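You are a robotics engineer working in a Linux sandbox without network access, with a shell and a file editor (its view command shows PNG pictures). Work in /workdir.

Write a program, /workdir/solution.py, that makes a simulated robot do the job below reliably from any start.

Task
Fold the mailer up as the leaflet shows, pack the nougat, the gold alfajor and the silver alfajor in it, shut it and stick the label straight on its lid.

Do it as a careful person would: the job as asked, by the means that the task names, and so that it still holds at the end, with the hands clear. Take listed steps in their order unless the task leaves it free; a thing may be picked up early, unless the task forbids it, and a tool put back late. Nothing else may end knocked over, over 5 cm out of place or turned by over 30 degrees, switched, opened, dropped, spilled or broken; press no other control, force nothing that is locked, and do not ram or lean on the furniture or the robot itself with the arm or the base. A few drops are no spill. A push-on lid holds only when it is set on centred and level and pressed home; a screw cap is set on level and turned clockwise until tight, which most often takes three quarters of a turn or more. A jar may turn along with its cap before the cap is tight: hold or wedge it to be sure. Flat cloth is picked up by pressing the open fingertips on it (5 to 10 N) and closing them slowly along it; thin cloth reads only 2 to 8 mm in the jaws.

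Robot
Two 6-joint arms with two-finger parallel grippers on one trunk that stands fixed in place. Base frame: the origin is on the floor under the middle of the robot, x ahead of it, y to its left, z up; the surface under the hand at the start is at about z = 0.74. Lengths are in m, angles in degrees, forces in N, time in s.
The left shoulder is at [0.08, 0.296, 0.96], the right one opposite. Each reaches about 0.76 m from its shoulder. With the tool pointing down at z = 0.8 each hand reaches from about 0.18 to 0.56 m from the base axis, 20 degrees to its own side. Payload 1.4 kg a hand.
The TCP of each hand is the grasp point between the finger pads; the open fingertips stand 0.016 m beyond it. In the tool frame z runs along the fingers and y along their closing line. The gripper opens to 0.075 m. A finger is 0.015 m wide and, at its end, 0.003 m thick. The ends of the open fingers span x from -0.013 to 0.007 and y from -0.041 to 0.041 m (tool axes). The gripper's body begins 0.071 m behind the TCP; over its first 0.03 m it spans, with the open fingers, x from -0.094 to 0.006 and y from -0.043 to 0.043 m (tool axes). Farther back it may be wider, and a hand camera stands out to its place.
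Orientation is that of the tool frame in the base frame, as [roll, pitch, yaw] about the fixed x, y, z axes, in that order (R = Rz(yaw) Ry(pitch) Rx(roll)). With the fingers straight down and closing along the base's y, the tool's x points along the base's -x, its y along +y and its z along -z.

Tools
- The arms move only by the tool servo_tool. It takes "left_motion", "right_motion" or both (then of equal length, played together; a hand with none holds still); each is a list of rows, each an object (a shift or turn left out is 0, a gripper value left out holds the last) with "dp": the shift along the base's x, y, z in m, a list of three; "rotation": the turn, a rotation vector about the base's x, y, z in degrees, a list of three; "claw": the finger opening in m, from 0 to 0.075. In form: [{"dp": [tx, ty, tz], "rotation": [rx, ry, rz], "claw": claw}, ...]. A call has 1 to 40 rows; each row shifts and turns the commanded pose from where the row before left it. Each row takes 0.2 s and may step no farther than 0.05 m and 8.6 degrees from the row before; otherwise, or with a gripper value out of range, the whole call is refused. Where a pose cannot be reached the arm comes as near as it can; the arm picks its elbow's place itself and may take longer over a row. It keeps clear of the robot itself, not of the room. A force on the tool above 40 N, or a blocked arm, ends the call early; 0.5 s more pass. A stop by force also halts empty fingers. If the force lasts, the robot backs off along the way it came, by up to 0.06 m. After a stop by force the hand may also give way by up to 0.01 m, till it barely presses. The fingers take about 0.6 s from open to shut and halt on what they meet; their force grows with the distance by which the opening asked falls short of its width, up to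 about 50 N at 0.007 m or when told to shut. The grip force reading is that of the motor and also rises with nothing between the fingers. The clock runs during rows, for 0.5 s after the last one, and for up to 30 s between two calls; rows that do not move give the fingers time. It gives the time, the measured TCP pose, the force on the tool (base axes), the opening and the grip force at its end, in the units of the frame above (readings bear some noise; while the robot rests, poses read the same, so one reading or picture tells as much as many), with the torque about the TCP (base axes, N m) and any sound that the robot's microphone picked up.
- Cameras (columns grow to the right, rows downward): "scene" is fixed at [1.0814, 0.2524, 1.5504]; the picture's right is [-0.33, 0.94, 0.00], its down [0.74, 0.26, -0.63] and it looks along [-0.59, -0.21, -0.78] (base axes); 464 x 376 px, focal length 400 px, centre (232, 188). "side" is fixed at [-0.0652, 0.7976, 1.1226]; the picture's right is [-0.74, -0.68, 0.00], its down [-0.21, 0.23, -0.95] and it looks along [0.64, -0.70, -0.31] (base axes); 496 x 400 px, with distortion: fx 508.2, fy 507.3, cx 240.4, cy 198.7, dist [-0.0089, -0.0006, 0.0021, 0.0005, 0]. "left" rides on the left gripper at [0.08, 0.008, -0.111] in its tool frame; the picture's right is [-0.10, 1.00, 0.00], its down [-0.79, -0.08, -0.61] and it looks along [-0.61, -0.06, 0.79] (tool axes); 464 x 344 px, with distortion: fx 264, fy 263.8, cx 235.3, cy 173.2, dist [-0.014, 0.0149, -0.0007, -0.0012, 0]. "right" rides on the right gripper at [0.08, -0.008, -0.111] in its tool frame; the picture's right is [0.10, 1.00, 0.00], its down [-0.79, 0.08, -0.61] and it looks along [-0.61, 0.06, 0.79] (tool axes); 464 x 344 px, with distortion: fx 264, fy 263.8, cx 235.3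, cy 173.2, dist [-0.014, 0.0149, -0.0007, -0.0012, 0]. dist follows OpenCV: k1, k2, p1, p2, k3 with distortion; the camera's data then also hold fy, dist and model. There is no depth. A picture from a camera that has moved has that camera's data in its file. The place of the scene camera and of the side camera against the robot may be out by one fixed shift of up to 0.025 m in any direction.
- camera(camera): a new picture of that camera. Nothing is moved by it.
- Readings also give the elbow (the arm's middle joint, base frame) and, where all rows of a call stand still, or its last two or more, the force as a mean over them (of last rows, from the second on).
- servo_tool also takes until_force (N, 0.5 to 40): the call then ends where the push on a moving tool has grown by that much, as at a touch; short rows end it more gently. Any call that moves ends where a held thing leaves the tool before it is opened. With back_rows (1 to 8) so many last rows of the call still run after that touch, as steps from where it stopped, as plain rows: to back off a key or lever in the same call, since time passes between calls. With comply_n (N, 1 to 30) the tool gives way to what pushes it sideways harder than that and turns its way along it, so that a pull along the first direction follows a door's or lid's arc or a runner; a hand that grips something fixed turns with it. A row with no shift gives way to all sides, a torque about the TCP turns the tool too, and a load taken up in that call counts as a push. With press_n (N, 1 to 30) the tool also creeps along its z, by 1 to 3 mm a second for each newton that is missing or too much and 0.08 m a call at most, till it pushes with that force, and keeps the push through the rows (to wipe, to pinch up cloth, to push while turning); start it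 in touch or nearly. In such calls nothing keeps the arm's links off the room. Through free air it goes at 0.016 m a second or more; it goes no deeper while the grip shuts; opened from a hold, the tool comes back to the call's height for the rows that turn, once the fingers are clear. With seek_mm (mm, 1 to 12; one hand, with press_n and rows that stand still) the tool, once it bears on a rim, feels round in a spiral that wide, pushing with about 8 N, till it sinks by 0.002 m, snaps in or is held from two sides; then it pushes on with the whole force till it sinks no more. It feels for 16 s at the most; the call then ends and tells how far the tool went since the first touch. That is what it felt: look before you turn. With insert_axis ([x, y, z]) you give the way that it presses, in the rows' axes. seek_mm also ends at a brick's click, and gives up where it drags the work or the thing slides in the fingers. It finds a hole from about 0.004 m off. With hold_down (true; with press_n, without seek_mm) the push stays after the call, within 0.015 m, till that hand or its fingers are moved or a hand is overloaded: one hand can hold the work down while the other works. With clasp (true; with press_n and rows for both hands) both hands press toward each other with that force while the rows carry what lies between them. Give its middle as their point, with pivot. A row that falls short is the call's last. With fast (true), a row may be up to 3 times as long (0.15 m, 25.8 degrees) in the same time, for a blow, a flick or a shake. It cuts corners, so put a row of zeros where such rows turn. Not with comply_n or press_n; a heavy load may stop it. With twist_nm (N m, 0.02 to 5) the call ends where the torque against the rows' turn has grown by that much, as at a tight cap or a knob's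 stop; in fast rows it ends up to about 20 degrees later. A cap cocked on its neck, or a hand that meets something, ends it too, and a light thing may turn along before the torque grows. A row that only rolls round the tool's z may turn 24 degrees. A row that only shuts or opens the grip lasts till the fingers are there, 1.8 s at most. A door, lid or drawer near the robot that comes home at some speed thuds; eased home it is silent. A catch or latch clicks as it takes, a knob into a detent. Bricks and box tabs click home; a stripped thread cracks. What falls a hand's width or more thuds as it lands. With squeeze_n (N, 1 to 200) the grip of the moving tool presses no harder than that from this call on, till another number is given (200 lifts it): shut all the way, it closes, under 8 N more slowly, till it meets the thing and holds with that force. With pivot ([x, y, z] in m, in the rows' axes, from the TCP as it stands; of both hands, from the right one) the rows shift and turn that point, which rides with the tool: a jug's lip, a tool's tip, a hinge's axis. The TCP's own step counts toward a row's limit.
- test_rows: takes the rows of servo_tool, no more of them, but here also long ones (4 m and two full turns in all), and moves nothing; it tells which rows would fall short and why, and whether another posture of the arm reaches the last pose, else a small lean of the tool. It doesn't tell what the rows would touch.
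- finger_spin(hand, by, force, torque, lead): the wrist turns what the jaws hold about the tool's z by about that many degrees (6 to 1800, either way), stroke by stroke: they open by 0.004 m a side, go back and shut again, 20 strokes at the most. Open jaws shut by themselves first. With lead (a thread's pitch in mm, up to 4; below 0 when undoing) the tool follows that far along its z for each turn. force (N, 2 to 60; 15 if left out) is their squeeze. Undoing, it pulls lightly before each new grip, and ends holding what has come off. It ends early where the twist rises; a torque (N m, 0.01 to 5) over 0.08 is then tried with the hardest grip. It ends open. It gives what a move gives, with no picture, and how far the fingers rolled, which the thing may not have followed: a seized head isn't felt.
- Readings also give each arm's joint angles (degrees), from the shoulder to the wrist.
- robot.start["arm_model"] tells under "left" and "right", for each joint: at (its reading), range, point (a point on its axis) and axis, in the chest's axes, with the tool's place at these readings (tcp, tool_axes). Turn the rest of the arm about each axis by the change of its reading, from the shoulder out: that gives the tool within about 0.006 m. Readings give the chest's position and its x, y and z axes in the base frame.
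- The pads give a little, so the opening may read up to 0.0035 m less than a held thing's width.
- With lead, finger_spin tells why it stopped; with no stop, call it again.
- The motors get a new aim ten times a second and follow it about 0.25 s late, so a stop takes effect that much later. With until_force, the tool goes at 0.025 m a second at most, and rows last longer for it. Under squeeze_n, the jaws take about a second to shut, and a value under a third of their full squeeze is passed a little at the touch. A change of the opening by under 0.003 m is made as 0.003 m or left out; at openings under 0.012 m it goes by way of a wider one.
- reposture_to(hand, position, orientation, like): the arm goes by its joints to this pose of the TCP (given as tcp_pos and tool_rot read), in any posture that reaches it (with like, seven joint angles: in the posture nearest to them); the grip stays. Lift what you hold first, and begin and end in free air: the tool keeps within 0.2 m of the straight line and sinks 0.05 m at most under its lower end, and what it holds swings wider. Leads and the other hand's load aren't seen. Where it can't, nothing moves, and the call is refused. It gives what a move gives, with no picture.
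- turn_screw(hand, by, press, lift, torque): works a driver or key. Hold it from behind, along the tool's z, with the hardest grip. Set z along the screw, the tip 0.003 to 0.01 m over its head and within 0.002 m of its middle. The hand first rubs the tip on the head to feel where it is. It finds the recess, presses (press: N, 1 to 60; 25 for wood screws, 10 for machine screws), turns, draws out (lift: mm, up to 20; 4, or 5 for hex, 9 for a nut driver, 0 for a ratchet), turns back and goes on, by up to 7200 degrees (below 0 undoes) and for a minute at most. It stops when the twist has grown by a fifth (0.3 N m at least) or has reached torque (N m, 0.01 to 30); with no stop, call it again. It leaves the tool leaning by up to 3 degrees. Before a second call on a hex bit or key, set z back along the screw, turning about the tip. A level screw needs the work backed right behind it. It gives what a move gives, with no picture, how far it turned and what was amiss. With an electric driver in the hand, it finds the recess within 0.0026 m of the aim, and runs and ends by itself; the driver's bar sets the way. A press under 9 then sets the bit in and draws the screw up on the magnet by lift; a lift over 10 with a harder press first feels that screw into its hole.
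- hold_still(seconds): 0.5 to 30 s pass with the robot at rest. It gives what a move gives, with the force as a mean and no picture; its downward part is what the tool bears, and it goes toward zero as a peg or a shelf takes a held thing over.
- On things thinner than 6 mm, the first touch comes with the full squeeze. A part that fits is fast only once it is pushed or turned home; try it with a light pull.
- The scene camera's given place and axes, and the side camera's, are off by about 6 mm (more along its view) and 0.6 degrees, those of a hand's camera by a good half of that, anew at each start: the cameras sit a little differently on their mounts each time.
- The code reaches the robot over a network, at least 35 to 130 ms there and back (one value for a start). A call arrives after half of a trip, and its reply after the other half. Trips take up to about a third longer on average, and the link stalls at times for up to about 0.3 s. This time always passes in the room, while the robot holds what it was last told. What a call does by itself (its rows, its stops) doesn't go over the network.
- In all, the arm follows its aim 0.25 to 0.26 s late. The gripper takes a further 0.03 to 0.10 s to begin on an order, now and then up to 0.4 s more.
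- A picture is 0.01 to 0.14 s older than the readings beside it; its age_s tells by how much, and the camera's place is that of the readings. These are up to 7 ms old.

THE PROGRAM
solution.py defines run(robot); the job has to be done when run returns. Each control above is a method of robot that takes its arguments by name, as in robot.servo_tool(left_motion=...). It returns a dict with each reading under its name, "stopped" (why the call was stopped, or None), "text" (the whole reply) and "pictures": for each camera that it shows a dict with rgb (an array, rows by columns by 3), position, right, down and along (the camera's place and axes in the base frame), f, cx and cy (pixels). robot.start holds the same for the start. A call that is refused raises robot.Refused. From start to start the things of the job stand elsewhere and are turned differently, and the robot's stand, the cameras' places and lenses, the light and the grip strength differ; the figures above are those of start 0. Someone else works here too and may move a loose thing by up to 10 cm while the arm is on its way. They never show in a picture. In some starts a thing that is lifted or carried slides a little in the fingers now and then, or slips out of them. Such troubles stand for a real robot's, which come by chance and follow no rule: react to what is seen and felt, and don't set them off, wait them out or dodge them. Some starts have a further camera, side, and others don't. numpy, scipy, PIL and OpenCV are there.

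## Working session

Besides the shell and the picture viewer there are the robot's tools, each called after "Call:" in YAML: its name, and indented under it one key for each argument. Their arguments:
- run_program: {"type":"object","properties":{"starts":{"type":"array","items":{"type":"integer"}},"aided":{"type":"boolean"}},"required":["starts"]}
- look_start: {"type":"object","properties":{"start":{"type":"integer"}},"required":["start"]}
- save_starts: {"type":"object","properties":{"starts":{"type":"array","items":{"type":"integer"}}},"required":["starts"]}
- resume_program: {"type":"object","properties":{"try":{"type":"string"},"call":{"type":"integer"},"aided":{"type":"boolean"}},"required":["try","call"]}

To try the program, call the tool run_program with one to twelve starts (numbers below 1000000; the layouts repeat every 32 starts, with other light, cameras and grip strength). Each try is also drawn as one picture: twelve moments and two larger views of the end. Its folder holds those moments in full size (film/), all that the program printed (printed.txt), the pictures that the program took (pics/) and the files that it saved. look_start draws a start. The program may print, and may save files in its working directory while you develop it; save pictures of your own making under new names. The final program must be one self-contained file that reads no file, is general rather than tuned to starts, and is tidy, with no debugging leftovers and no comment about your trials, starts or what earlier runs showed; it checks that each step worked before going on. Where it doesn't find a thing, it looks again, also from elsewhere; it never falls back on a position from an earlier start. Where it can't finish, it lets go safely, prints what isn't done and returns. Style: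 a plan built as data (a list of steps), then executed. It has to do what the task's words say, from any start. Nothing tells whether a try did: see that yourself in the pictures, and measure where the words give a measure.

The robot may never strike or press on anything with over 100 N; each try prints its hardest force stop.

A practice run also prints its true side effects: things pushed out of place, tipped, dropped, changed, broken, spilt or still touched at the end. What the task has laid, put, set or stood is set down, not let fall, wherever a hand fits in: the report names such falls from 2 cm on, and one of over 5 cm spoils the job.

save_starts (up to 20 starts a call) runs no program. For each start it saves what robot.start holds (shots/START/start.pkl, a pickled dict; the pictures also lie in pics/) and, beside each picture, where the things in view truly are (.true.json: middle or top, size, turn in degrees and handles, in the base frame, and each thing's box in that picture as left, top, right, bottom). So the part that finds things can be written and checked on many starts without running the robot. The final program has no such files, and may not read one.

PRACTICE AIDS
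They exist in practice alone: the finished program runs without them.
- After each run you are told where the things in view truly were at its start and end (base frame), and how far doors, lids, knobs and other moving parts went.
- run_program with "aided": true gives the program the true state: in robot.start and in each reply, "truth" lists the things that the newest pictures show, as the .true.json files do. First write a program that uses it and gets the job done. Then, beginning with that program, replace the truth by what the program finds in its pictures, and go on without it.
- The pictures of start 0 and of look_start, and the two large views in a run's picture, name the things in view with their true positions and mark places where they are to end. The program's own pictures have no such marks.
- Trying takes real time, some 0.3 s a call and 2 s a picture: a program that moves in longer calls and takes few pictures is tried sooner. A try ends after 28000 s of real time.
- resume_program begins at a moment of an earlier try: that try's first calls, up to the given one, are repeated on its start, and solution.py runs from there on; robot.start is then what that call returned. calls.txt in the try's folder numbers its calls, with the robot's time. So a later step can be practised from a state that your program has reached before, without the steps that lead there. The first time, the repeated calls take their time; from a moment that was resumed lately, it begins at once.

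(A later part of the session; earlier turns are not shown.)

```bash
cd /workdir; sed -n 260,500p src/h_fold.py
```

```text
    def script(self, job, p, hand, flip, lag):
        mailer, rest, i = job.mailer, self.rest(job.mailer), INDEX[self.panel]
        taken, peak = mailer.folded({self.panel: mailer[self.panel] + lag}), mailer.folded(self.peak)
        radius = (np.stack(np.broadcast_arrays(p["u"], p["v"], 0.0), -1) - CREASE_POINT[i]) @ outward(self.panel)
        force = NO_FORCE if self.holds else -6 * EZ
        hinge = INDEX[self.crease]
        anchor, axis = apply(mailer.poses()[hinge], CREASE_POINT[hinge]), mailer.poses()[hinge, :3, :3] @ CREASE_AXIS[hinge]

        def grip(shape):
            tool = pinching(shape, self.panel, p["u"], p["v"], p["aim"], flip)
            foot = anchor + scaled((tool[..., :3, 3] - anchor) @ axis, axis)
            return Stop(tool, 0.0, force, (self.panel,), turned(np.swapaxes(tool[..., :3, :3], -1, -2), foot - tool[..., :3, 3]))

        near, far = radius * math.sin(math.radians(lag)), length_of(self.panel) * math.sin(math.radians(lag))
        around = grip(taken).but(scaled((near + far) / -2, taken.poses()[i, :3, 2]), claw=far - near + 2 * self.MARGIN + CARD, force=NO_FORCE)
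        loose = grip(rest).but(claw=2 * self.MARGIN, force=NO_FORCE)
        clear = length_of(self.panel) - radius + 0.012 if self.lags[0] else 0.045
        start, hold = {hand: around.back(clear)}, []
        if self.holds:
            start[job.other(hand)], hold = self.holds.script(job, p, job.other(hand))
        there = [Moment("start", mailer, start), *hold, Moment("around", mailer, {hand: around}),
                 Moment("shut", taken, {hand: grip(taken).but(force=NO_FORCE)}), Moment("fold", taken, {hand: grip(taken)}),
                 *(Moment("fold", shape, {hand: grip(shape)}) for shape in shapes_between(taken, peak))]
        if self.keep:
            return there + [Moment("keep", peak, {hand: grip(peak).but(force=-10 * EZ)})]
        return there + [*(Moment("ease", shape, {hand: grip(shape)}) for shape in shapes_between(peak, rest, 35)),
                        Moment("ease", rest, {hand: loose.but(claw=0.0)}), Moment("leave", rest, {hand: loose}), Moment("leave", rest, {hand: loose.back(clear)})]

    def run(self, job, script, hand, flip, lag):
        rig = job.rig
        if self.holds:
            self.holds.take(job, script, job.other(hand))
        job.play(script, "around", 0.06)
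        job.play(script, "shut", 0.02)
        rig.grip(hand, 0.0)
        trace("  opening", hand.opening)  #dev
        caught = 0.001 < hand.opening < 0.005
        if not caught:
            rig.move({hand: [stop_of(script, "around", hand), script[0].stops[hand]]}, 0.08)
        elif self.keep:
            job.play(script, "fold", 0.08)
            job.play(script, "keep", 0.05)
            job.kept.append(hand)
        else:
            job.play(script, "fold", 0.08)
            rig.wait(DWELL)
            show_move(job, "dwell", [hand])  #dev
            job.play(script, "ease", 0.1)
            rig.grip(hand, 2 * self.MARGIN)
            job.play(script, "leave", 0.08)
        if caught:
            job.mailer = script[-1].mailer
        if self.holds:
            self.holds.leave(job, script, job.other(hand))
        job.look({name: () if caught else range(0, 100, 10) for name in self.peak}, shift=0.015, turn=4, reach=32)


class Roll(Action):
    """Rolls a side strip over the ears. The hand that keeps hold tips the mailer so that a fingertip gets under the strip.
    With the jaws open, one tip then backs the outer wall and the other takes the inner wall round. The jaws bring the tabs
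    over their slots, and the gripper's body presses on the wall till they click home."""

    tries = 3

    def __init__(self, side):
        self.side, self.s, self.clicked = side, SIDES[side], False
        self.parts = tuple(f"{side} {part}" for part in ("outer", "top", "inner", "front ear", "back ear"))

    def done(self, job):
        return self.clicked

    def ways(self, job):
        return [(job.rig.hands[self.side], tilt) for tilt in ((22, 30, 14) if job.mailer[self.parts[0]] < 30 else (0,))]

    def ranges(self, job, hand, tilt):
        return {"low u": (-0.012, 0.01, 0.025), "u": (0.025, 0.03, 0.032), "low pitch": (0, 25, 50), "pitch": (42, 45, 47),
                "low roll": (35, 48, 60), "roll": (30, 45, 50)}

    def script(self, job, p, hand, tilt):
        mailer, s, keeper = job.mailer, self.s, job.other(hand)
        outer, top, inner, *ears = self.parts
        opposite = keeper.name + " outer"

        def section_of(shape, panel, v, w):
            """A point of the strip: how far inside the outer wall's crease, and how high."""
            _, v, z = apply(inv(mailer.frame), shape.point(panel, 0, s * v, w))
            return vec(HALF_WIDTH - s * v, z)

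        def stop(backing, folding, force=(0, 0), low=""):
            """From the places of both fingertips, in the same terms."""
            (a, z), (across, up) = np.moveaxis((backing + folding) / 2, -1, 0), np.moveaxis(folding - backing, -1, 0)
            axes = rot(EX, -s * np.degrees(np.arctan2(up, across))) @ facing(0, p[low + "pitch"])
            point = np.stack(np.broadcast_arrays(p[low + "u"], s * (HALF_WIDTH - a), z), -1)
            return Stop(mailer.frame @ tool_at(point, axes, vec(0.004, 0, TIP)), np.hypot(across, up),
                        mailer.frame[:3, :3] @ vec(0, -s * force[0], force[1]), self.parts)

        def shape(wall, fold=0):
            return mailer.folded({outer: wall, top: max(mailer[top], min(fold, 90)), inner: max(mailer[inner], fold - 90),
                                  **{ear: max(mailer[ear], wall) for ear in ears}})

        def slant(degrees):
            return np.stack([np.cos(np.radians(degrees)), np.sin(np.radians(degrees))], -1)

        def tipped(phase, wall, angle, v, w):
            """The mailer tipped about its opposite crease, with the shut fingers beside a point of the strip."""
            motion = turn_about(apply(mailer.frame, CREASE_POINT[INDEX[opposite]]), mailer.frame[:3, 0], s * angle)
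            state = shape(wall).folded({opposite: max(mailer[opposite], angle)}).moved(motion)
            tip = section_of(state, inner, v, w)
            return Moment(phase, state, {hand: stop(tip - 0.002 * slant(p["low roll"]), tip, low="low "), keeper: keeper.held().carried(motion)})

        def over(phase, fold, v, share, clear, force):
            """The folding tip on the inner wall, and the backing tip that far from the outer wall."""
            state, way = shape(90, fold), slant(p["roll"] * share)
            tip = section_of(state, inner, v, -0.0015)
            return Moment(phase, state, {hand: stop(tip - way * (tip[0] + clear) / way[..., :1], tip, force * slant(-fold))})

        begin = max(mailer[outer], 0)
        beside = tipped("tip", begin, tilt, 0.255, -0.015)
        upright, locked = shape(88), shape(90, 180).folded({"front": 90})
        tip = section_of(upright, inner, 0.205, -0.0015)
        shut = stop(vec(-0.0015, 0.034), vec(0.0083, 0.034)).but(claw=0.0)
        return [Moment("start", mailer, {hand: beside.stops[hand].but(touch=())}), beside, tipped("under", begin, tilt, 0.205, -0.022),
                tipped("under", begin, tilt, 0.198, -0.006), tipped("lift", max(begin, 25), tilt / 2, 0.2, -0.005),
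                tipped("lift", max(begin, 55), 0, 0.203, -0.004), Moment("push", upright, {hand: stop(tip - 0.05 * slant(p["roll"]), tip, (2, 0))}),
                over("roll", 45, 0.205, 0.85, 0.016, 3.5), over("roll", 90, 0.21, 0.5, 0.012, 3.5), over("roll", 115, 0.213, 0.3, 0.008, 3.0),
                over("roll", 140, 0.208, 0.1, 0.004, 2.0), over("close", 158, 0.199, 0, 0.002, 1.0), over("close", 178, 0.187, 0, 0.0015, 0),
                Moment("shut", locked, {hand: shut.but(EZ * 0.022)}), Moment("down", locked, {hand: shut}),
                Moment("leave", locked, {hand: shut.but(claw=0.026)}), Moment("leave", locked, {hand: shut.but(EZ * 0.055, claw=0.026)})]

    def run(self, job, script, hand, tilt):
        rig = job.rig
        job.play(script, "tip under lift push roll", 0.06)
        save(job, "r" + self.side[0])  #dev
        for _ in range(8):
            job.play(script, "close shut", 0.02, squeeze_n=10)
            rig.grip(hand, 0.0, squeeze_n=4)
            show_move(job, "sq %.4f %.0f" % (hand.opening, hand.squeeze), [hand])  #dev
            if hand.opening < 0.007:
                break
            if hand.opening < 0.0108 and hand.squeeze < 15:
                self.clicked = self.press_home(job, hand, stop_of(script, "down", hand).but(-EZ * 0.012, spot=(0.006, 0, -0.071)))
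                if self.clicked:
                    break
            rig.insist({hand: Stop(hand.goal)}, 0.04, jaws=False)
            rig.insist({hand: stop_of(script, "roll", hand)}, 0.04)
        rig.insist({hand: Stop(hand.goal)}, 0.04, jaws=False)
        rig.grip(hand, 0.026, squeeze_n=200)
        job.play(script, "leave", 0.08)
        job.mailer = script[-1].mailer if self.clicked else job.mailer
        job.look(shift=0.01, turn=3, reach=24)

    def press_home(self, job, hand, down):
        """The ears give way only slowly, so the push is kept up till the click and for a while after it."""
        rig, clicks = job.rig, job.rig.clicks
        rig.insist({hand: down.but(force=-24 * EZ)}, 0.04, jaws=False)
        for _ in range(10):
            rig.wait(3.0)
            show_move(job, "press %.0f %s" % (hand.squeeze, hand.wrench[:3]), [hand])  #dev
            if rig.clicks > clicks:
                rig.wait(8.0)
                show_move(job, "home", [hand])  #dev
                return True
        return False


class Hold(Action):
    """One hand keeps a flat panel pressed down."""

    def __init__(self, side, press):
        self.side, self.press = side, press

    def done(self, job):
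        return job.rig.hands[self.side] in job.kept

    def ways(self, job):
        return [(job.rig.hands[self.side],)]

    def ranges(self, job, hand):
        return self.press.ranges(hand)

    def script(self, job, p, hand):
        start, hold = self.press.script(job, p, hand)
        return [Moment("start", job.mailer, {hand: start}), *hold, Moment("later", job.mailer.folded({"back": 90}), hold[-1].stops)]

    def run(self, job, script, hand):
        self.press.take(job, script, hand)
        job.kept.append(hand)


class Release(Action):
    """A hand that has kept hold lets go."""

    def __init__(self, side):
        self.side = side

    def done(self, job):
        return job.rig.hands[self.side] not in job.kept

    def perform(self, job):
        hand, rig = job.rig.hands[self.side], job.rig
        job.kept.remove(hand)
        rig.move({hand: Stop(hand.goal)}, 0.05)
        rig.grip(hand, hand.opening + 0.016)
        rig.move({hand: Stop(hand.goal).but(EZ * 0.06)}, 0.08)
        show_move(job, "release", [hand])  #dev
        job.look({"back": range(50, 95, 8)})


class Keep(Action):
    """One hand pinches a finished side wall and keeps the mailer pressed down, clear of the folds that are to come."""

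    def __init__(self, side, us=(-0.025, -0.005, 0.015), pitches=(10, 30, 50), later=()):
        self.side, self.us, self.pitches, self.later = side, us, pitches, later

    def done(self, job):
        return job.rig.hands[self.side] in job.kept

    def ways(self, job):
        return [(job.rig.hands[self.side],)]

    def ranges(self, job, hand):
        return {"u": self.us, "pitch": self.pitches}

    def script(self, job, p, hand):
        frame, axes = job.mailer.frame, facing(0, p["pitch"])
        point = np.stack(np.broadcast_arrays(p["u"], hand.side * (HALF_WIDTH - 0.0034), 0.042), -1)
        foot = turned(np.swapaxes(axes, -1, -2), -0.042 * EZ) + EZ * TIP
        around = Stop(frame @ tool_at(point, axes, EZ * TIP), 0.03, touch=Roll(self.side).parts, spot=foot)
        keeping = {hand: around.but(claw=0.009, force=-10 * EZ)}
        return [Moment("start", job.mailer, {hand: around.but(EZ * 0.055)}), Moment("around", job.mailer, {hand: around}),
                Moment("keep", job.mailer, keeping), *(Moment("later", job.mailer.folded(folds), keeping) for folds in self.later)]

    def run(self, job, script, hand):
        job.play(script, "around", 0.08)
        job.rig.grip(hand, 0.0)
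        job.play(script, "keep", 0.05, jaws=False)
        job.kept.append(hand)
```

```bash
cd /workdir; cat src/i_pack.py src/m_plan.py
```

```text
# ---------------------------------------------------------------- packing

GENTLE = 3.5


class Drag(Action):
    """Draws a thing that lies too far off nearer, under a fingertip."""

    tries, PRESS = 6, 3.5
    WAYS = np.array([rot(EZ, turn) @ EX * length for turn in range(0, 360, 20) for length in (0.04, 0.08, 0.12)])

    def __init__(self, name, side):
        self.name, self.side, self.ignores = name, side, (name,)

    def done(self, job):
        return self.name not in job.things or job.plan(Pick(self.name, self.side))[0] < 0.7

    def ways(self, job):
        return [(job.rig.hands[self.side],)]

    def ranges(self, job, hand):
        return {"turn": (-100, 100), "lean": (10, 35, 64)}

    def look(self, job):
        job.find(self.name)

    def way(self, job, hand):
        """The shift that leaves the thing best within reach and clear of all else."""
        thing = job.things[self.name]
        path = thing.frame[:3, 3] + np.multiply.outer((0, 0.33, 0.67, 1), self.WAYS)
        clear = distances(path, {**job.solids(self.ignores), **solids_of(job.mailer)}).min(-1) - thing.halves[0]
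        reach = np.linalg.norm((path[-1] - hand.chain.points[0])[:, :2], axis=1)
        cost = ((reach - 0.43) / 0.1) ** 2 + (np.maximum(0.09 - clear[-1], 0) / 0.04) ** 2 + (np.maximum(0.06 - job.inside(path[-1]), 0) / 0.01) ** 2
        return self.WAYS[np.argmin(cost + 100 * (clear < np.minimum(clear[0], 0.015) - 0.001).any(0))]

    def script(self, job, p, hand):
        thing = job.things[self.name]
        top = apply(thing.frame, EZ * thing.halves[2])
        way = self.way(job, hand)
        axes = rot(rot(EZ, bearing(hand, top)) @ EY, -p["lean"]) @ facing(bearing(hand, top) + p["turn"])
        down = Stop(tool_at(top, axes, foremost(axes, -EZ)), 0.0, -self.PRESS * EZ)
        pulling = down.but(force=self.PRESS * (0.5 * unit(way) - EZ))
        there = pulling.but(way)
        stops = [("start", down.but(EZ * 0.05, force=NO_FORCE)), ("near", down.but(EZ * 0.008, force=NO_FORCE)), ("press", down.but(force=NO_FORCE)),
                 ("press", down), ("drag", pulling), ("drag", there), ("leave", there.but(force=NO_FORCE)), ("leave", there.but(EZ * 0.06, force=NO_FORCE))]
        return [Moment(phase, job.mailer, {hand: stop}) for phase, stop in stops]

    def run(self, job, script, hand):
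        job.play(script, "near", 0.08)
        job.rig.settle([hand], 0.0015, 2)
        job.play(script, "press", 0.02)
        job.play(script, "drag", 0.04)
        job.play(script, "leave", 0.08)
        job.find(self.name)


class Pick(Action):
    """Takes a thing off the table with a gentle grip."""

    tries = 3

    def __init__(self, name, side):
        self.name, self.side, self.ignores = name, side, (name,)

    def done(self, job):
        return self.name not in job.things

    def ways(self, job):
        return [(job.rig.hands[self.side],)]

    def ranges(self, job, hand):
        return {"turn": (-110, 110), "pitch": (24, 34, 38)}

    def look(self, job):
        job.find(self.name)

    def script(self, job, p, hand):
        thing = job.things[self.name]
        centre = thing.frame[:3, 3]
        heading = bearing(hand, centre) + p["turn"]
        axes = facing(heading if thing.round else heading + wrap(yaw_of(thing.frame) - heading, 180), p["pitch"])
        tool = tool_at(centre, axes, vec(-0.002, 0, TIP - 0.004))
        tool[..., 2, 3] = tool_at(EZ * (centre[2] - thing.halves[2] + 0.003), axes, vec(0.007, 0, TIP))[..., 2, 3]
        around = Stop(tool, min(0.075, 2 * thing.halves[1] + 0.024), touch=("table",))
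        held = around.but(claw=2 * thing.halves[1])
        stops = [("start", around.but(EZ * 0.06)), ("near", around.but(EZ * 0.022)), ("around", around), ("lift", held.but(EZ * 0.01)), ("lift", held.but(EZ * 0.1))]
        return [Moment(phase, job.mailer, {hand: stop}) for phase, stop in stops]

    def run(self, job, script, hand):
        thing, rig = job.things[self.name], job.rig
        job.play(script, "near", 0.08)
        rig.settle([hand], 0.0015, 2)
        job.play(script, "around", 0.04)
        rig.grip(hand, 0.0, squeeze_n=GENTLE)
        grip = inv(hand.tool()) @ thing.frame
        grip[1, 3] = 0
        trace("  opening", hand.opening, hand.squeeze)  #dev
        if thing.fits(hand.opening):
            job.play(script, "lift", 0.08, jaws=False)
        if thing.fits(hand.opening):
            hand.carries, hand.grip = job.things.pop(self.name), grip
        else:
            rig.grip(hand, 0.075, squeeze_n=200)
            rig.move({hand: script[0].stops[hand]}, 0.08)


class Put(Action):
    """Sets the thing that a hand carries down in the box."""

    def __init__(self, name, side, place):
        self.name, self.side, self.place = name, side, pose((*place, 0))

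    def done(self, job):
        return self.name in job.packed

    def ways(self, job):
        return [(job.rig.hands[self.side],)]

    def ranges(self, job, hand):
        taken = math.degrees(math.acos(-hand.grip[2, 2]))
        return {"heading": (-20, 0, 20) if hand.carries.round else (-4, 0, 4), "pitch": (taken - 8, taken, taken + 8), "roll": (-10, 0, 10)}

    def script(self, job, p, hand):
        thing, frame = hand.carries, job.mailer.frame
        axes, place = facing(yaw_of(frame) + p["heading"], p["pitch"], p["roll"]), job.rest(thing, self.place)[:3, 3]
        slanted = np.abs((axes @ hand.grip[:3, :3])[..., 2, :]) @ thing.halves - thing.halves[2]
        tool = tool_at(apply(frame, place) + scaled(slanted + 0.002, EZ), axes, hand.grip[:3, 3])
        down = Stop(tool, 2 * thing.halves[1], touch=("base", *job.packed))
        loose, out = down.but(claw=down.claw + 0.008), apply(frame, (-0.01, 0.5 * place[1], 0.115)) - apply(frame, place)
        stops = [("start", down.but(out)), ("down", down.but(EZ * 0.05)), ("down", down.but(EZ * 0.012)), ("set", down), ("open", loose),
                 ("leave", loose.but(EZ * 0.025)), ("leave", loose.but(out))]
        return [Moment(phase, job.mailer, {hand: stop}) for phase, stop in stops]

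    def run(self, job, script, hand):
        job.play(script, "down", 0.06, jaws=False)
        job.rig.settle([hand], 0.0015, 2)
        job.check_grip(hand)
        job.play(script, "set", 0.03, jaws=False)
        job.let_go(hand)
        job.rig.grip(hand, stop_of(script, "open", hand).claw, squeeze_n=200)
        job.play(script, "leave", 0.06)


# ---------------------------------------------------------------- the plan

def span(side, *values):
    return sorted(SIDES[side] * value for value in values)


def front_ear(side):
    name, spot = side + " front ear", ((-0.108, -0.102, -0.095), span(side, 0.1, 0.108, 0.118))
    return [Carry(name, None, spot, span(side, -50, 0, 20), (0, 25), {name: FULL_FOLD}, 72, Press("base", (-0.03, 0.04), (-0.2, 0.2)))]


def back_ear(side):
    name, spot = side + " back ear", ((0.075, 0.088, 0.105), span(side, 0.095, 0.1, 0.105))
    return [Pry(name, None, (0.075, 0.085, 0.098), (56, 46, 38), 40), Carry(name, None, spot, span(side, -135, -90, -45), (22, 32), {name: FULL_FOLD}, 72)]


def back_wall(peak, enough, keep):
    """The left hand raises the back wall by its ear."""
    spot = ((0.085, 0.095, 0.105), (0.098, 0.103, 0.11))
    return [Carry("left back ear", "left", spot, (-150, -45), (0,), {"back": peak, "left back ear": 88}, enough, keep=keep)]


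def packing(name, side, place):
    return [Drag(name, side), Pick(name, side), Put(name, side, place)]


def plan():
    """The job's stages in their order, each with its steps."""
    return [
        ("find the mailer and the things round it", [Calibrate(), Survey()]),
        ("draw the blank within reach", [Slide(), Calibrate()]),
        ("fold the front wall up", [Pry("front", None, (0.025, 0.04, 0.06), (48, 40, 32), 30),
                                    Carry("front", None, ((-0.1, -0.09, -0.08), (-0.06, 0.06)), (-50, 0, 50), (22, 32), {"front": FULL_FOLD}, 72)]),
        ("crease the ears", front_ear("left") + front_ear("right") + back_ear("right") + back_ear("left")),
        ("fold the back wall up", [Hold("right", Press("base", (-0.04, 0.03), (-0.22, -0.14))), *back_wall(62, 22, False), *back_wall(91, 80, True), Release("right")]),
        ("roll the right side wall in", [Roll("right"), Release("left")]),
        ("roll the left side wall in", [Keep("right"), Roll("left"), Shift("right"), Release("right")]),
        ("pack the nougat", packing("nougat", "left", (0.004, -0.036))),
        ("pack the gold alfajor", packing("gold alfajor", "right", (0.004, 0.022))),
        ("pack the silver alfajor", packing("silver alfajor", "right", (0.004, 0.022))),
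        ("crease the flap and the wings", [Keep("right", (-0.025, -0.015, 0), (30, 45, 55), [Flap.PEAK]), Shift("right"), Flap(), Release("right"), Wings()]),
        ("shut the lid", [Enter(), Tuck()]),
        ("stick the label on", [Inspect(), Peel(), Stick(), Smooth()]),
    ]


def execute(job, step):
    for _ in range(step.tries):
        if step.done(job):
            return
        step.perform(job)
    if not step.done(job):
        raise Unfinished(f"the step {type(step).__name__} did not work")


def carry_out(job, steps, tries=3):
    """Executes the steps of a stage in their order, and starts over when a thing slips from the fingers."""
    try:
        for step in steps:
            execute(job, step)
    except Slipped:
        if tries == 1:
            raise
        carry_out(job, steps, tries - 1)


def stand_clear(job):
    """Sets down what the hands still carry, lets go of the mailer and parks the hands."""
    rig = job.rig
    for hand in rig.hands.values():
        if hand.carries:
            place = hand.carries.frame
            job.travel({hand: Stop(place @ inv(hand.grip)).but(EZ * 0.06)})
            rig.move({hand: Stop(hand.goal).but(-EZ * 0.058)}, 0.04, jaws=False)
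            hand.carries = None
        if hand in job.kept or hand.goal[2, 3] < TABLE + 0.12:
            rig.move({hand: Stop(hand.goal)}, 0.05, jaws=False)
            rig.grip(hand, hand.opening + 0.012, squeeze_n=200)
            rig.move({hand: Stop(hand.goal).but(EZ * 0.07)}, 0.06)
    job.kept = []
    if job.mailer:
        job.park()


def run(robot):
    job, stages = Job(Rig(robot)), plan()
    try:
        while stages:
            carry_out(job, stages[0][1])
            stages.pop(0)
    except (Unfinished, robot.Refused) as trouble:
        print(f"Stopped, as {trouble}. Not done: {'; '.join(name for name, _ in stages)}.")
    try:
        stand_clear(job)
    except (Unfinished, robot.Refused) as trouble:
        print(f"The hands are not parked, as {trouble}.")
```

```bash
cd /workdir; cat src/j_shut.py
```

```text
# ---------------------------------------------------------------- shutting the lid

LONG_DWELL = 14.0


class Shift(Action):
    """The hand that keeps hold of the finished box takes it to where both hands can work on it."""

    tries = 2
    PLACES = np.array(list(itertools.product(np.arange(0.39, 0.455, 0.01), np.arange(-0.02, 0.125, 0.01), range(-10, 5, 3))))
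    OUTLINE = EDGE_POINT[EDGE_OWNER == 0][::4]

    def __init__(self, side):
        self.side = side

    def costs(self, job, places):
        x, y, yaw = places.T
        corners = np.stack([apply(lying(*place), OUTLINES[0]) for place in places])
        handy = ((x - 0.425) / 0.02) ** 2 + (y / 0.025) ** 2 + ((yaw + 4) / 5) ** 2
        return handy + (np.maximum(0.02 - job.inside(corners).min(1), 0) / 0.006) ** 2 + bumping(job, self.OUTLINE, places, 0.035)

    def done(self, job):
        costs = self.costs(job, np.vstack([(*job.mailer.frame[:2, 3], yaw_of(job.mailer.frame)), self.PLACES]))
        self.goal = lying(*self.PLACES[costs[1:].argmin()])
        trace("shift", costs[0].round(1), costs[1:].min().round(1), self.PLACES[costs[1:].argmin()])  #dev
        return costs[0] < costs.min() + 1

    def perform(self, job):
        hand, motion = job.rig.hands[self.side], self.goal @ inv(job.mailer.frame)
        held, before = hand.held(), hand.tool()
        light = held.but(force=NO_FORCE)
        job.rig.move({hand: [light, light.but(EZ * 0.003), light.carried(motion).but(EZ * 0.003), light.carried(motion), held.carried(motion)]}, 0.08, jaws=False)
        job.follow(hand.tool() @ inv(before))
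        job.look(shift=0.015, turn=4, reach=32)


class Flap(Action):
    """Creases the tuck flap in a pinch from the side. The lid leans back meanwhile, which leaves the wrist more of a turn."""

    tries, PEAK, OPENING = 3, {"lid": -11.0, "flap": 98.0}, 0.026

    def done(self, job):
        return job.mailer["flap"] > 45

    def ways(self, job):
        return [(job.other(job.kept[0]), flip) for flip in (1, -1)]

    def ranges(self, job, hand, flip):
        return {"u": (0.272, 0.28, 0.284), "v": (-0.045, 0.045), "aim": (110, 250)}

    def script(self, job, p, hand, flip):
        mailer = job.mailer
        peak, rest = mailer.folded(self.PEAK), mailer.folded({"lid": 0, "flap": set_after(self.PEAK["flap"])})

        def grip(shape, claw=0.0):
            return Stop(pinching(shape, "flap", p["u"], p["v"], p["aim"], flip), claw, touch=("flap",))

        around, loose = grip(mailer, self.OPENING), grip(rest, self.OPENING)
        return [Moment("start", mailer, {hand: around.back(0.04)}), Moment("around", mailer, {hand: around}), Moment("shut", mailer, {hand: grip(mailer)}),
                *(Moment("fold", shape, {hand: grip(shape)}) for shape in shapes_between(mailer, peak, 28)),
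                *(Moment("ease", shape, {hand: grip(shape)}) for shape in shapes_between(peak, rest, 28)),
                Moment("leave", rest, {hand: loose}), Moment("leave", rest, {hand: loose.back(0.04)})]

    def run(self, job, script, hand, flip):
        rig = job.rig
        job.play(script, "around", 0.06)
        job.play(script, "shut", 0.02)
        rig.grip(hand, 0.0)
        trace("  opening", hand.opening)  #dev
        if 0.001 < hand.opening < 0.005:
            job.play(script, "fold", 0.08)
            rig.wait(LONG_DWELL)
            show_move(job, "dwell", [hand])  #dev
            job.play(script, "ease", 0.1)
            rig.grip(hand, self.OPENING)
            job.play(script, "leave", 0.08)
            job.mailer = script[-1].mailer
        else:
            rig.move({hand: [stop_of(script, "around", hand), script[0].stops[hand]]}, 0.08)
        job.look({"flap": range(0, 90, 10), "lid": range(-10, 40, 8)}, shift=0.01, turn=3, reach=24)


WINGS = tuple(side + " wing" for side in SIDES)


class Wings(Action):
    """Each hand pinches a wing, and together they crease them."""

    tries, PEAK, OPENING = 3, 85.0, 0.024

    def done(self, job):
        return min(job.mailer[wing] for wing in WINGS) > 30

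    def ranges(self, job):
        return {side + " " + name: span for side in SIDES for name, span in {"u": (0.185, 0.19, 0.196), "aim": (105, 170)}.items()}

    def script(self, job, p):
        mailer = job.mailer

        def moment(phase, shape, claw=0.0, back=0.0):
            return Moment(phase, shape, {job.rig.hands[side]: Stop(pinching(shape, side + " wing", p[side + " u"], s * 0.114, -s * p[side + " aim"], -s), claw,
                                                                   touch=(side + " wing", side + " wing root")).back(back) for side, s in SIDES.items()})

        peak, rest = (mailer.folded({"lid": 0, **dict.fromkeys(WINGS, angle)}) for angle in (self.PEAK, set_after(self.PEAK)))
        return [moment("start", mailer, self.OPENING, 0.04), moment("around", mailer, self.OPENING), moment("shut", mailer),
                *(moment("fold", shape) for shape in shapes_between(mailer, peak, 50)), *(moment("ease", shape) for shape in shapes_between(peak, rest, 50)),
                moment("leave", rest, self.OPENING), moment("leave", rest, self.OPENING, 0.04)]

    def run(self, job, script):
        rig, hands = job.rig, list(job.rig.hands.values())
        job.play(script, "around", 0.06)
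        job.play(script, "shut", 0.02)
        rig.wait(0.6)
        trace("  opening", [hand.opening for hand in hands])  #dev
        if all(0.001 < hand.opening < 0.005 for hand in hands):
            job.play(script, "fold", 0.08)
            rig.wait(LONG_DWELL)
            show_move(job, "dwell", hands)  #dev
            job.play(script, "ease", 0.1)
            job.play(script, "leave", 0.05)
            job.mailer = script[-1].mailer
        else:
            rig.move({hand: [stop_of(script, "around", hand), script[0].stops[hand]] for hand in hands}, 0.08)
        job.look(dict.fromkeys(WINGS, range(0, 70, 10)), shift=0.01, turn=3, reach=24)


class Enter(Action):
    """From either side, a fingertip presses the wing in while the other finger gets behind the lid.
    The hands then lower the lid till the wings are well inside the walls."""

    tries, PEAK, LID = 3, 106.0, 54.0

    def done(self, job):
        return min(job.mailer[wing] for wing in WINGS) > 62 and job.mailer["lid"] > 18

    def ranges(self, job):
        return {"aim": (95, 115, 135)}

    def script(self, job, p):
        mailer = job.mailer

        def moment(phase, lid, wing, force, off=0.0, behind=0.008):
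            shape, stops = mailer.folded({"lid": lid, **{name: max(wing, mailer[name]) for name in WINGS}}), {}
            for side, s in SIDES.items():
                angle, reach = math.radians(shape[side + " wing"]), np.interp(lid, (30, self.LID), (0.04, 0.032))
                v = 0.0723 + reach * math.cos(angle) + CARD / 2 * math.sin(angle) + off
                fore, rear = reach * math.sin(angle), -CARD / 2 - behind
                tool = pinching(shape, "lid", 0.196, s * v, -s * p["aim"], -s) @ pose((-0.007, -s * (fore + rear) / 2, 0))
                push = force * (-s * mailer.frame[:3, 1] + lid / 90 * shape.poses()[INDEX["lid"], :3, 2])
                stops[job.rig.hands[side]] = Stop(tool, fore - rear, push, ("lid", side + " wing", side + " wing root"))
            return Moment(phase, shape, stops)

        lid = mailer["lid"]
        return [moment("start", lid, 0, 0, 0.04), moment("near", lid, 0, 0, 0.008), moment("fold", lid, 0, 0),
                *(moment("fold", 2, wing, force) for wing, force in ((65, 0.7), (85, 1.5), (self.PEAK, 2))),
                *(moment("lower", angle, self.PEAK, 2, 0, 0) for angle in np.linspace(2, self.LID, 5)),
                moment("leave", self.LID, 90, 0, 0.012, 0.004), moment("leave", self.LID, 90, 0, 0.04, 0.004)]

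    def run(self, job, script):
        hands = list(job.rig.hands.values())
        job.play(script, "near", 0.06)
        job.play(script, "fold", 0.04)
        job.play(script, "lower", 0.06)
        job.rig.wait(LONG_DWELL)
        show_move(job, "dwell", hands)  #dev
        job.play(script, "leave", 0.06)
        job.mailer = script[-1].mailer.folded({"lid": set_after(self.LID), **dict.fromkeys(WINGS, 85)})
        job.look({"lid": range(0, 50, 8)}, shift=0.01, turn=3, reach=24)


class Tuck(Action):
    """One hand bears down on a side wall with one finger and rolls over it, so that its other finger sets the lid's angle.
    A finger of the other hand sweeps the flap's edge inward and dips in behind the front wall as a shoehorn."""

    tries, OPENING, SPAN, PRESS = 3, 0.04, 0.072, 12.0
    # Phase, lid, flap and the push on the lid; the shoehorn's place before and above the front wall's top, its tilt and its push.
    COURSE = [("hold", 51, 45, 1.2, 0.062, 0.030, -3, 0.0), ("sweep", 51, 45, 1.2, 0.045, 0.030, -3, 0.0), ("sweep", 49, 66, 1.8, 0.035, 0.020, 0, 2.4),
              ("sweep", 45, 85, 2.0, 0.020, 0.012, 2, 3.4), ("sweep", 42, 100, 2.0, 0.005, 0.008, 4, 3.7), ("sweep", 42, 117, 2.0, -0.015, 0.008, 8, 3.9),
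              ("dip", 46, 114, 2.5, -0.015, -0.014, 14, 2.6), ("enter", 58, 112, 4.5, -0.014, -0.013, 24, 2.4), ("enter", 68, 112, 4.5, -0.014, -0.011, 28, 2.2),
              ("out", 68, 104, 4.5, -0.006, 0.004, 28, 0.0), ("out", 68, 100, 4.5, 0.025, 0.035, 28, 0.0)]

    def done(self, job):
        return job.mailer["lid"] > 85

    def ways(self, job):
        return [(hand, job.other(hand)) for hand in job.rig.hands.values()]

    def ranges(self, job, guide, holder):
        return {"v": sorted(holder.side * v for v in (0.0, 0.03, 0.032)), "lean": (0, 10, 35), "pitch": (2, 5, 25), "heading": (0, 28)}

    def script(self, job, p, guide, holder):
        mailer, side = job.mailer, holder.side
        frame = mailer.frame[:3, :3]
        foot, slant = vec(0.007, side * (self.SPAN / 2 + 0.0015), TIP), np.sin(np.radians(p["heading"]))
        ahead = 0.036 - 0.05 * slant
        horn = np.stack(np.broadcast_arrays(np.clip(p["lean"] * 0.002, -0.007, 0.007), guide.side * (self.OPENING / 2 + 0.003), TIP), -1)

        def hold(lid, push=0.0, press=self.PRESS):
            slope = 1 / math.tan(math.radians(lid))
            rise = (ahead * slope + CARD / 2 * (math.hypot(1, slope) - 1)) / (self.SPAN + 0.003)
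            roll = np.minimum(np.degrees(np.arctan(slant * slope) + np.arcsin(np.minimum(rise / np.hypot(1, slant * slope), 1))), 53)
            point = apply(mailer.frame, vec(HALF_DEPTH, side * 0.078, HEIGHT + CARD / 2) - scaled(ahead, EX))
            tool = tool_at(point, frame @ rot(EZ, -side * p["heading"]) @ rot(EX, -side * roll) @ facing(0, p["pitch"]), foot)
            force = push * frame @ rot(EY, -lid) @ -EX - press * EZ
            return Stop(tool, self.SPAN, force, ("all",), foot * (1, 1 - 2 * push / (push + press + 1e-9), 1))

        def lead(out, up, tilt, push):
            point = apply(mailer.frame, np.stack(np.broadcast_arrays(-HALF_DEPTH - out, p["v"], HEIGHT + up), -1))
            tool = tool_at(point, frame @ rot(EY, -tilt) @ facing(-90 * guide.side, p["lean"]), horn)
            return Stop(tool, self.OPENING, push * frame @ rot(EY, 9 - tilt) @ EX, ("lid", "flap", "front"))

        course = [Moment(phase, mailer.folded({"lid": lid, "flap": flap}), {guide: lead(*rest), holder: hold(lid, push)}) for phase, lid, flap, push, *rest in self.COURSE]
        light, shut = hold(mailer["lid"] - 3, 0, 0), mailer.folded({"lid": 90, "flap": 90})
        return [Moment("start", mailer, {guide: course[0].stops[guide].but(-frame[:, 0] * 0.01), holder: light.but(EZ * 0.035)}),
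                Moment("near", mailer, {holder: light.but(EZ * 0.006)}), Moment("hold", mailer, {holder: light}), Moment("hold", mailer, {holder: hold(mailer["lid"] - 3)}),
                *course, Moment("shut", shut.folded({"lid": 80}), {holder: hold(80, 5, 8)}), Moment("shut", shut, {holder: hold(90, 9, 5)}),
                Moment("leave", shut, {holder: hold(90, 0, 0)}), Moment("leave", shut, {holder: hold(90, 0, 0).but(EZ * 0.06)})]

    def run(self, job, script, guide, holder):
        rig = job.rig
        job.play(script, "near", 0.06)
        rig.settle([holder], 0.001, 3)
        job.play(script, "hold", 0.04)
        job.play(script, "sweep", 0.03)
        for further in (0, 0.006, 0.012):
            inward = job.mailer.frame[:3, 0] * further
            rig.move({guide: stop_of(script, "sweep", guide).but(inward)}, 0.03)
            rig.settle([guide], 0.002, 2)
            show_move(job, "settled", [guide, holder])  #dev
            rig.move({guide: stop_of(script, "dip", guide).but(inward)}, 0.02)
            show_move(job, "dipped", [guide, holder])  #dev
            if guide.tool()[2, 3] < guide.goal[2, 3] + 0.011:
                break
        job.play(script, "enter", 0.04)
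        job.play(script, "out", 0.05)
        job.mailer = job.mailer.folded({"lid": 68, "flap": 100})
        job.look({"lid": range(40, 80, 8), "flap": range(40, 110, 10)}, shift=0.01, turn=3)
        if job.mailer["flap"] > 85 and job.mailer["lid"] > 58:
            job.play(script, "shut", 0.04)
            rig.wait(LONG_DWELL)
            show_move(job, "dwell", [holder])  #dev
            job.play(script, "leave", 0.06)
            job.mailer = job.mailer.folded({"lid": 90, "flap": 90})
        else:
            rig.move({holder: [holder.held().but(force=NO_FORCE), script[0].stops[holder]]}, 0.08)
        job.look({"lid": range(30, 90, 8), "flap": range(40, 100, 10)}, shift=0.01, turn=3, reach=24)
```

```bash
cd /workdir; cat src/k_label.py; cat devhead.py exp/steps.py exp/drive.py build.sh
```

```text
# ---------------------------------------------------------------- the label
# Its x points from the end that the fingers hold to the far one.

LABEL_OVER_BOX = LOOKS["label"]._replace(ground="bare", turns=(-12, 0, 12))
UPRIGHT_RANGES = {"heading": (-140, 140), "pitch": (-10, 10, 32), "roll": (-28, 0, 28)}
LAYING_RANGES = {"slope": (6, 8, 22), **UPRIGHT_RANGES}


def upright(job, p):
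    return facing(yaw_of(job.mailer.frame) + p["heading"], p["pitch"], p["roll"])


def label_place(mailer, turn):
    return mailer.frame @ pose((0.002, -0.021, HEIGHT + CARD / 2), rot(EZ, turn))


def dab(point, axes):
    """The shut fingertips press the label on at a point."""
    spot = foremost(axes, -EZ)
    return Stop(tool_at(point, axes, spot), 0.0, -6 * EZ, ("lid",), spot)


def laying(job, p, hand, grip, turn):
    """The moments in which a label, held with this grip, is laid on the lid and held down while the fingers leave it."""
    place, other, axes = label_place(job.mailer, turn), job.other(hand), upright(job, p)
    held = Stop(place @ turn_about(EX * LABEL_LENGTH / 2, EY, p["slope"]) @ np.linalg.inv(grip), 0.0, touch=("lid", "front"))
    loose, down = held.but(EZ * 0.003, claw=0.008), dab(apply(place, EX * (LABEL_LENGTH / 2 - 0.013)), axes)
    light, watching = down.but(force=NO_FORCE), Stop(looking_at(place[:3, 3] + EZ * 0.05, axes, 0.11, 0.3), 0.0)
    stops = [("start", {hand: held.but(EZ * 0.045), other: watching}), ("near", {hand: held.but(EZ * 0.03), other: light.but(EZ * 0.075)}),
             ("near", {hand: held.but(EZ * 0.014), other: light.but(EZ * 0.03)}), ("lay", {hand: held}), ("press", {other: light}), ("press", {other: down}),
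             ("loose", {hand: loose}), ("out", {hand: loose.back(0.045)}), ("leave", {other: light}), ("leave", {other: light.but(EZ * 0.04)})]
    return [Moment(phase, job.mailer, stop) for phase, stop in stops]


def label_holder(job):
    return next((hand for hand in job.rig.hands.values() if hand.carries), None)


class Inspect(Action):
    """Takes a close look at the label on its feeder."""

    seen = False

    def done(self, job):
        return self.seen

    def ways(self, job):
        return [(job.rig.right,), (job.rig.left,)]

    def ranges(self, job, hand):
        return UPRIGHT_RANGES

    def look(self, job):
        pass

    def script(self, job, p, hand):
        return [Moment("start", job.mailer, {hand: Stop(looking_at(job.label[:3, 3], upright(job, p), 0.11, 0.3), 0.0)})]

    def run(self, job, script, hand):
        job.find("label")
        self.seen = True


class Peel(Action):
    """Pinches the end of the label that juts out from the feeder, with a grip that also serves to lay it, and lifts it off."""

    tries, bite = 4, 0.015
    name = "label"  #dev

    def done(self, job):
        return label_holder(job) is not None

    def ways(self, job):
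        return [(hand, flip, turn) for hand in (job.rig.right, job.rig.left) for turn in (0, 180) for flip in (1, -1)]

    def ranges(self, job, *way):
        return {"aim": (-92, 92), "dip": (6, 8, 30), "v": (-0.015, 0, 0.015), **LAYING_RANGES}

    def held(self, p, flip, dip):
        """The tool's pose in the label's frame."""
        tip = np.stack(np.broadcast_arrays(self.bite - LABEL_LENGTH / 2 - 0.007 * np.abs(np.sin(np.radians(p["aim"]))), p["v"], 0), -1)
        return tool_at(tip, rot(EZ, p["aim"]) @ rot(EY, dip) @ np.array([flip * EY, flip * EZ, EX]).T, EZ * TIP)

    def script(self, job, p, hand, flip, turn):
        around = Stop(job.label @ self.held(p, flip, p["dip"]), 0.018 + 0.035 * np.tan(np.radians(p["dip"])), touch=("label feeder",))
        shut, along = around.but(claw=0.0), job.label[:3, 0]
        stops = [("start", around.but(-along * 0.03)), ("around", around), ("shut", shut), ("lift", shut.but(EZ * 0.02 - along * 0.003)), ("lift", shut.but(EZ * 0.07 - along * 0.015))]
        later = laying(job, p, hand, np.linalg.inv(self.held(p, flip, 0 * p["dip"])), turn)
        return [Moment(phase, job.mailer, {hand: stop}) for phase, stop in stops] + [Moment("later", job.mailer, later[k].stops) for k in (0, 3, 5, 7)]

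    def run(self, job, script, hand, flip, turn):
        rig, label, around = job.rig, Thing("label", job.label), stop_of(script, "around", hand)
        for back in (0, 0.004, 0.008):
            rig.move({hand: around.but(-job.label[:3, 0] * back)}, 0.04)
            rig.settle([hand], 0.001, 2)
            rig.move({hand: Stop(hand.goal, 0.0)}, 0.02, rest=5)
            trace("  opening", hand.opening)  #dev
            if hand.opening < 0.0012:
                break
            rig.grip(hand, around.claw)
        grip = inv(hand.tool()) @ job.label
        bend = np.cross(grip[:3, 2], EY * np.sign(grip[1, 2]))
        grip = turn_about(EZ * TIP, bend, math.degrees(math.asin(np.linalg.norm(bend)))) @ grip
        if label.fits(hand.opening):
            job.play(script, "lift", 0.04, jaws=False)
        if label.fits(hand.opening):
            hand.carries, hand.grip = label, pose(grip[:3, 3] * (1, 0, 1), grip[:3, :3])
        else:
            rig.grip(hand, around.claw)
            rig.move({hand: script[0].stops[hand]}, 0.04)
            self.bite += 0.002
            Inspect().perform(job)


class Stick(Action):
    """Lays the label on the lid. The other hand holds its far end down while the fingers let go of the near one."""

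    name = "label"  #dev

    def done(self, job):
        return label_holder(job) is None

    def ways(self, job):
        return [(label_holder(job), turn) for turn in (0, 180)]

    def ranges(self, job, *way):
        return LAYING_RANGES

    def look(self, job):
        job.look()
        hand = label_holder(job)
        score, found = spot(job.views(), LABEL_OVER_BOX, hand.tool() @ hand.grip, (0.02, 0.02))
        show_find(job, "label", score, found)  #dev
        if score > job.SURE:
            hand.grip = inv(hand.tool()) @ found

    def script(self, job, p, hand, turn):
        return laying(job, p, hand, hand.grip, turn)

    def run(self, job, script, hand, turn):
        rig = job.rig
        job.play(script, "near", 0.06)
        rig.settle([hand], 0.001, 3)
        job.play(script, "lay", 0.02)
        job.play(script, "press", 0.03)
        rig.wait(1.0)
        job.play(script, "loose", 0.02)
        job.play(script, "out", 0.03)
        hand.carries = None
        job.play(script, "leave", 0.06)


class Smooth(Action):
    """Presses the label on all over with a fingertip, after a look at how it lies."""

    DABS = [(0, 0), (-0.017, 0), (0.017, 0), (0.034, 0.019), (0, 0.019), (-0.034, 0.019), (-0.034, -0.019), (0, -0.019), (0.034, -0.019)]
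    place, pressed = None, False
    name = "label"  #dev

    def done(self, job):
        return self.pressed

    def ways(self, job):
        return [(job.rig.left,), (job.rig.right,)]

    def ranges(self, job, hand):
        return UPRIGHT_RANGES

    def look(self, job):
        job.look()
        score, found = spot(job.views(), LABEL_OVER_BOX, label_place(job.mailer, 0), (0.025, 0.04))
        show_find(job, "label", score, found)  #dev
        self.place = found if score > job.SURE else None

    def script(self, job, p, hand):
        place, axes = label_place(job.mailer, 0) if self.place is None else self.place, upright(job, p)
        stops = [("start", Stop(looking_at(label_place(job.mailer, 0)[:3, 3], axes, 0.11, 0.3), 0.0))]
        for u, v in self.DABS:
            down = dab(apply(place, (u, v, 0)), axes)
            light = down.but(force=NO_FORCE)
            stops += [("dab", stop) for stop in (light.but(EZ * 0.015), light, down, down, down, light, light.but(EZ * 0.015))]
        return [Moment(phase, job.mailer, {hand: stop}) for phase, stop in stops + [("dab", light.but(EZ * 0.06))]]

    def run(self, job, script, hand):
        if self.place is None:
            return
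        job.play(script, "dab", 0.045)
        askew = wrap(yaw_of(self.place) - yaw_of(job.mailer.frame), 180)
        self.pressed = True
        if abs(askew) > 6:
            print(f"The label lies {abs(askew):.0f} degrees askew.")

# ---- development only
import pickle, os, time, json
np.set_printoptions(precision=4, suppress=True, linewidth=200)
T0 = time.time(); SPENT={'t':0}
LOG=None
def trace(*a):
    print(*a, flush=True, file=LOG)
class Counted:
    """robot proxy which counts the calls"""
    def __init__(self, robot, n=0):
        self.r, self.n, self.start, self.Refused, self.truth, self.sounds = robot, n, robot.start, robot.Refused, {}, []
        self.note(robot.start)
    def note(self, rep):
        for t in rep.get('truth', []) or []: self.truth[t['name']] = t
        self.fresh = {t['name']: t for t in rep.get('truth', []) or []}
    def __getattr__(self, k):
        if k.startswith('__'): raise AttributeError(k)
        def f(**kw):
            t=time.time(); rep = getattr(self.r, k)(**kw); self.n += 1; self.note(rep); e=SPENT.setdefault(k,[0,0,0,0]); e[0]+=1; e[1]+=time.time()-t; e[2]+=len(rep.get('pictures') or {}); e[3]+=rep.get('time',0) and rep['time']-SPENT['t']; SPENT['t']=rep.get('time',SPENT['t'])
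            for line in rep['text'].split('\n'):
                if not line.startswith(('time', 'left_', 'right_', 'chest', 'left joints', 'right joints', 'taken', 'truth', 'stops so far')) and k != 'camera':
                    trace('   [%d %s] %s' % (self.n, k, line[:220]))
            return rep
        return f
def save(obj, tag):
    while os.path.exists('state_%s.pkl' % tag): tag += 'x'
    rig = obj if isinstance(obj, Rig) else obj.rig
    r = rig.robot; rig.robot = None
    d = {'obj': obj, 'n': r.n, 'truth': r.truth}
    import copyreg, io
    class P(pickle.Pickler):
        def reducer_override(self, o):
            if type(o).__name__ in DEVCLASSES and not isinstance(o, type):
                return (getattr, (_Ref(type(o).__name__), 'blank'), o.__dict__)
            if isinstance(o, _Ref): return (__import__('operator').itemgetter(0), ([o],))
            return NotImplemented
        def persistent_id(self, o):
            return o.name if isinstance(o, _Ref) else None
    P(open('state_%s.pkl' % tag, 'wb')).dump(d); rig.robot = r
    trace('== saved', tag, 'call', r.n, 'sim %.0f' % rig.reply['time'], 'real %.0f' % (time.time() - T0), {k:np.round(v).astype(int).tolist() for k,v in SPENT.items() if k!='t'})
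DEVCLASSES = ('Rig', 'Hand', 'Chain', 'Mailer', 'View', 'Job', 'Thing', 'Fit')
class _Ref:
    def __init__(self, name): self.name = name
    @property
    def blank(self): c = globals()[self.name]; return c.__new__(c)
def load_state(path):
    class U(pickle.Unpickler):
        def persistent_load(self, name): return _Ref(name)
    return U(open(path, 'rb')).load()
def load(robot, path):
    d = load_state(path); obj = d['obj']; rig = obj if isinstance(obj, Rig) else obj.rig
    rig.robot = Counted(robot, d['n']); rig.robot.truth = {**d['truth'], **rig.robot.truth}
    return obj
def short(n):
    return ''.join({'left':'L','right':'R','front':'f','back':'b','outer':'o','inner':'i','top':'t','ear':'e','wall':'','lid':'lid','wing':'w','tuck':'','flap':'flap','mailer':''}.get(w,w) for w in n.split())
WATCH=[]
def angles(rig):
    T=rig.robot.fresh; m=T.get('mailer')
    return ' '.join('%s%.0f'%(short(k),t['now']) for k,t in sorted(T.items()) if 'now' in t and abs(t['now'])>=0.5 and (abs(t['now']-90)>2.5 or 'lid' in k or 'flap' in k))+''.join(' %s%s'%(k[:4],t['centre']) for k,t in T.items() if k in WATCH)+(' M%s %.0f'%(m['centre'],m['yaw']+90) if m else '')
def tip_at(point, axes, at=(0, 0, 0.0146)):
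    return pose(np.asarray(point) - axes @ np.asarray(at, float), axes)
TRUE_NAME={'front':'mailer front wall','back':'mailer back wall','lid':'mailer lid','flap':'mailer tuck flap'}
for _s in SIDES: TRUE_NAME.update({f'{_s} front ear':f'mailer {_s} front ear',f'{_s} back ear':f'mailer {_s} back ear',f'{_s} outer':f'mailer {_s} outer wall',f'{_s} top':f'mailer {_s} wall top',f'{_s} inner':f'mailer {_s} inner wall',f'{_s} wing':f'mailer {_s} lid wing'})
def true_pose(m): return pose([*m['centre'][:2],0.7415],rot(EZ,m['yaw']+90))
def report(job,fit):
    T=job.rig.robot.fresh; M=job.mailer; out=''
    if 'mailer' in T and hasattr(job,'to_mine'):
        g=gap(job.to_mine@true_pose(T['mailer']),M.frame); out='err %.1f %.1f %.1f'%(g[0]*1e3,g[1]*1e3,math.degrees(g[5]))
    for n in NAMES[1:]:
        t=T.get(TRUE_NAME[n],{}).get('now')
        if (abs(M[n])>1 or (t and abs(t)>1.5)) and not (abs(M[n]-90)<3.5 and (t is None or abs(t-90)<2.5) and 'lid' not in TRUE_NAME[n]): out+=' %s %.0f/%s'%(short(TRUE_NAME[n]),M[n],'?' if t is None else '%.0f'%t)
    trace('  look',fit.agreement,out)
def show_plan(job,action,plans,cost,worst,p,way):
    if QUIET: return
    trace('PLAN',type(action).__name__,getattr(action,'panel',getattr(action,'name','')),[getattr(w,'name',w) for w in way],'cost %.2f worst %.2f'%(cost,worst),len(plans),' '.join('%s=%.3g'%kv for kv in p.items()),'call',getattr(job.rig.robot,'n',0))
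    if worst>0.97:
        judge.verbose=max(0.7,worst-0.05); judge(action.script(job,p,*way),job.solids(action.ignores),job.kept); judge.verbose=False
def true_fixtures(job,T):
    job.to_mine=X=job.mailer.frame@inv(true_pose(T['mailer']))
    for n in ('label feeder','label','nougat','gold alfajor','silver alfajor'):
        if n in T:
            b=(X@pose(T[n]['centre'],rot(EZ,T[n]['yaw'])),np.array(T[n]['size'])/2)
            if n.startswith('label'): job.fixtures[n]=b
            else: job.things[n]=Thing(n,b[0])
def tie_truth(job):
    T=getattr(job.rig.robot,'truth',{})
    if 'mailer' in T: job.to_mine=job.mailer.frame@inv(true_pose(T['mailer']))
def show_find(job,name,score,top):
    t=getattr(job.rig.robot,'truth',{}).get(name); out=''
    if t and hasattr(job,'to_mine'): out='err %s %.0f'%(((top[:3,3]-apply(job.to_mine,t['centre']))[:2]*1e3).round(),wrap(yaw_of(top)-yaw_of(job.to_mine)-t['yaw']-90*(name=='label'),180)*('alf' not in name))
    trace('  seek',name,'%.2f'%score,top[:2,3].round(3),'%.0f'%yaw_of(top),out)
def culprits(placed,around):
    out=[]
    for h,(c,touch) in placed.items():
        v={n:float(crowding(c,{n:b},touch+('table',)).max()) for n,b in around.items()}; v['table']=float(crowding(c,{'x':TRUNK},touch).max())
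        n=max(v,key=v.get)
        if v[n]>0.6: out.append(h.name[0]+':'+n)
    return out
def show_move(job,phases,paths):
    trace('  %-7s'%phases,' '.join('%s off%s F%s'%(h.name[0],(gap(h.goal,h.tool())[:3]@job.mailer.frame[:3,:3]*1e3).round().astype(int),(h.push()@job.mailer.frame[:3,:3]).round(1)) for h in paths).replace('  ',' '),angles(job.rig))
def start_number():
    return int(os.getcwd().split('start')[-1])
def all_truth(robot):
    T={}
    import glob
    for f in glob.glob('/workdir/shots/%d/pics/*.true.json'%(start_number()%32)):
        for t in json.load(open(f))['things']: T.setdefault(t['name'],t)
    T.update(robot.truth); return T
STEPWISE=(); QUIET=False

def shots(job):
    job.views()
    trace('   label',{k:v for k,v in job.rig.robot.fresh.get('label',{}).items() if k not in('box','name')},[h.opening for h in job.rig.hands.values()])
def all_steps(): return [step for _,steps in plan() for step in steps]
FORCE=globals().get('FORCE',())
def run(robot):
    global LOG
    LOG=open('log.txt','w'); cv2.setNumThreads(1)
    STEPS=all_steps(); BEGIN=[]
    for _,steps in plan(): BEGIN+=[len(BEGIN)]*len(steps)
    if FROM is None:
        job=Job(Rig(Counted(robot))); k=0
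    else:
        job=load(robot,'/workdir/runs/%s_start%d/state_%s.pkl'%(FROM[0],start_number(),FROM[1])); k=globals().get('FIRST') or int(FROM[1].rstrip('x'))
    if globals().get('PARK'): job.park(); save(job,'parked')
    slips=0
    while k<min(UNTIL,len(STEPS)):
        WATCH[:]=[getattr(STEPS[k],'name','')]; trace('STEP',k,type(STEPS[k]).__name__)
        try:
            if k in FORCE: STEPS[k].done(job); STEPS[k].perform(job)
            execute(job,STEPS[k])
        except Unfinished as e:
            trace('UNFINISHED',k,e); print('UNFINISHED',k,type(STEPS[k]).__name__,e)
            if isinstance(e,Slipped) and slips<3: slips+=1; k=BEGIN[k]; continue
            shots(job); break
        except Exception:
            import traceback; trace(traceback.format_exc()); print(traceback.format_exc()[-700:]); shots(job); break
        k+=1; save(job,str(k))
    if k==len(STEPS): stand_clear(job); shots(job)
    print('reached',k,'sim %.0f real %.0f cpu %.0f'%(job.rig.reply['time'],time.time()-T0,time.process_time()))
#!/bin/bash
# build.sh exp/x.py : dev build
cd /workdir; cat src/*.py devhead.py "$@" > solution.py; python3 -c "import ast;ast.parse(open('solution.py').read())"
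```

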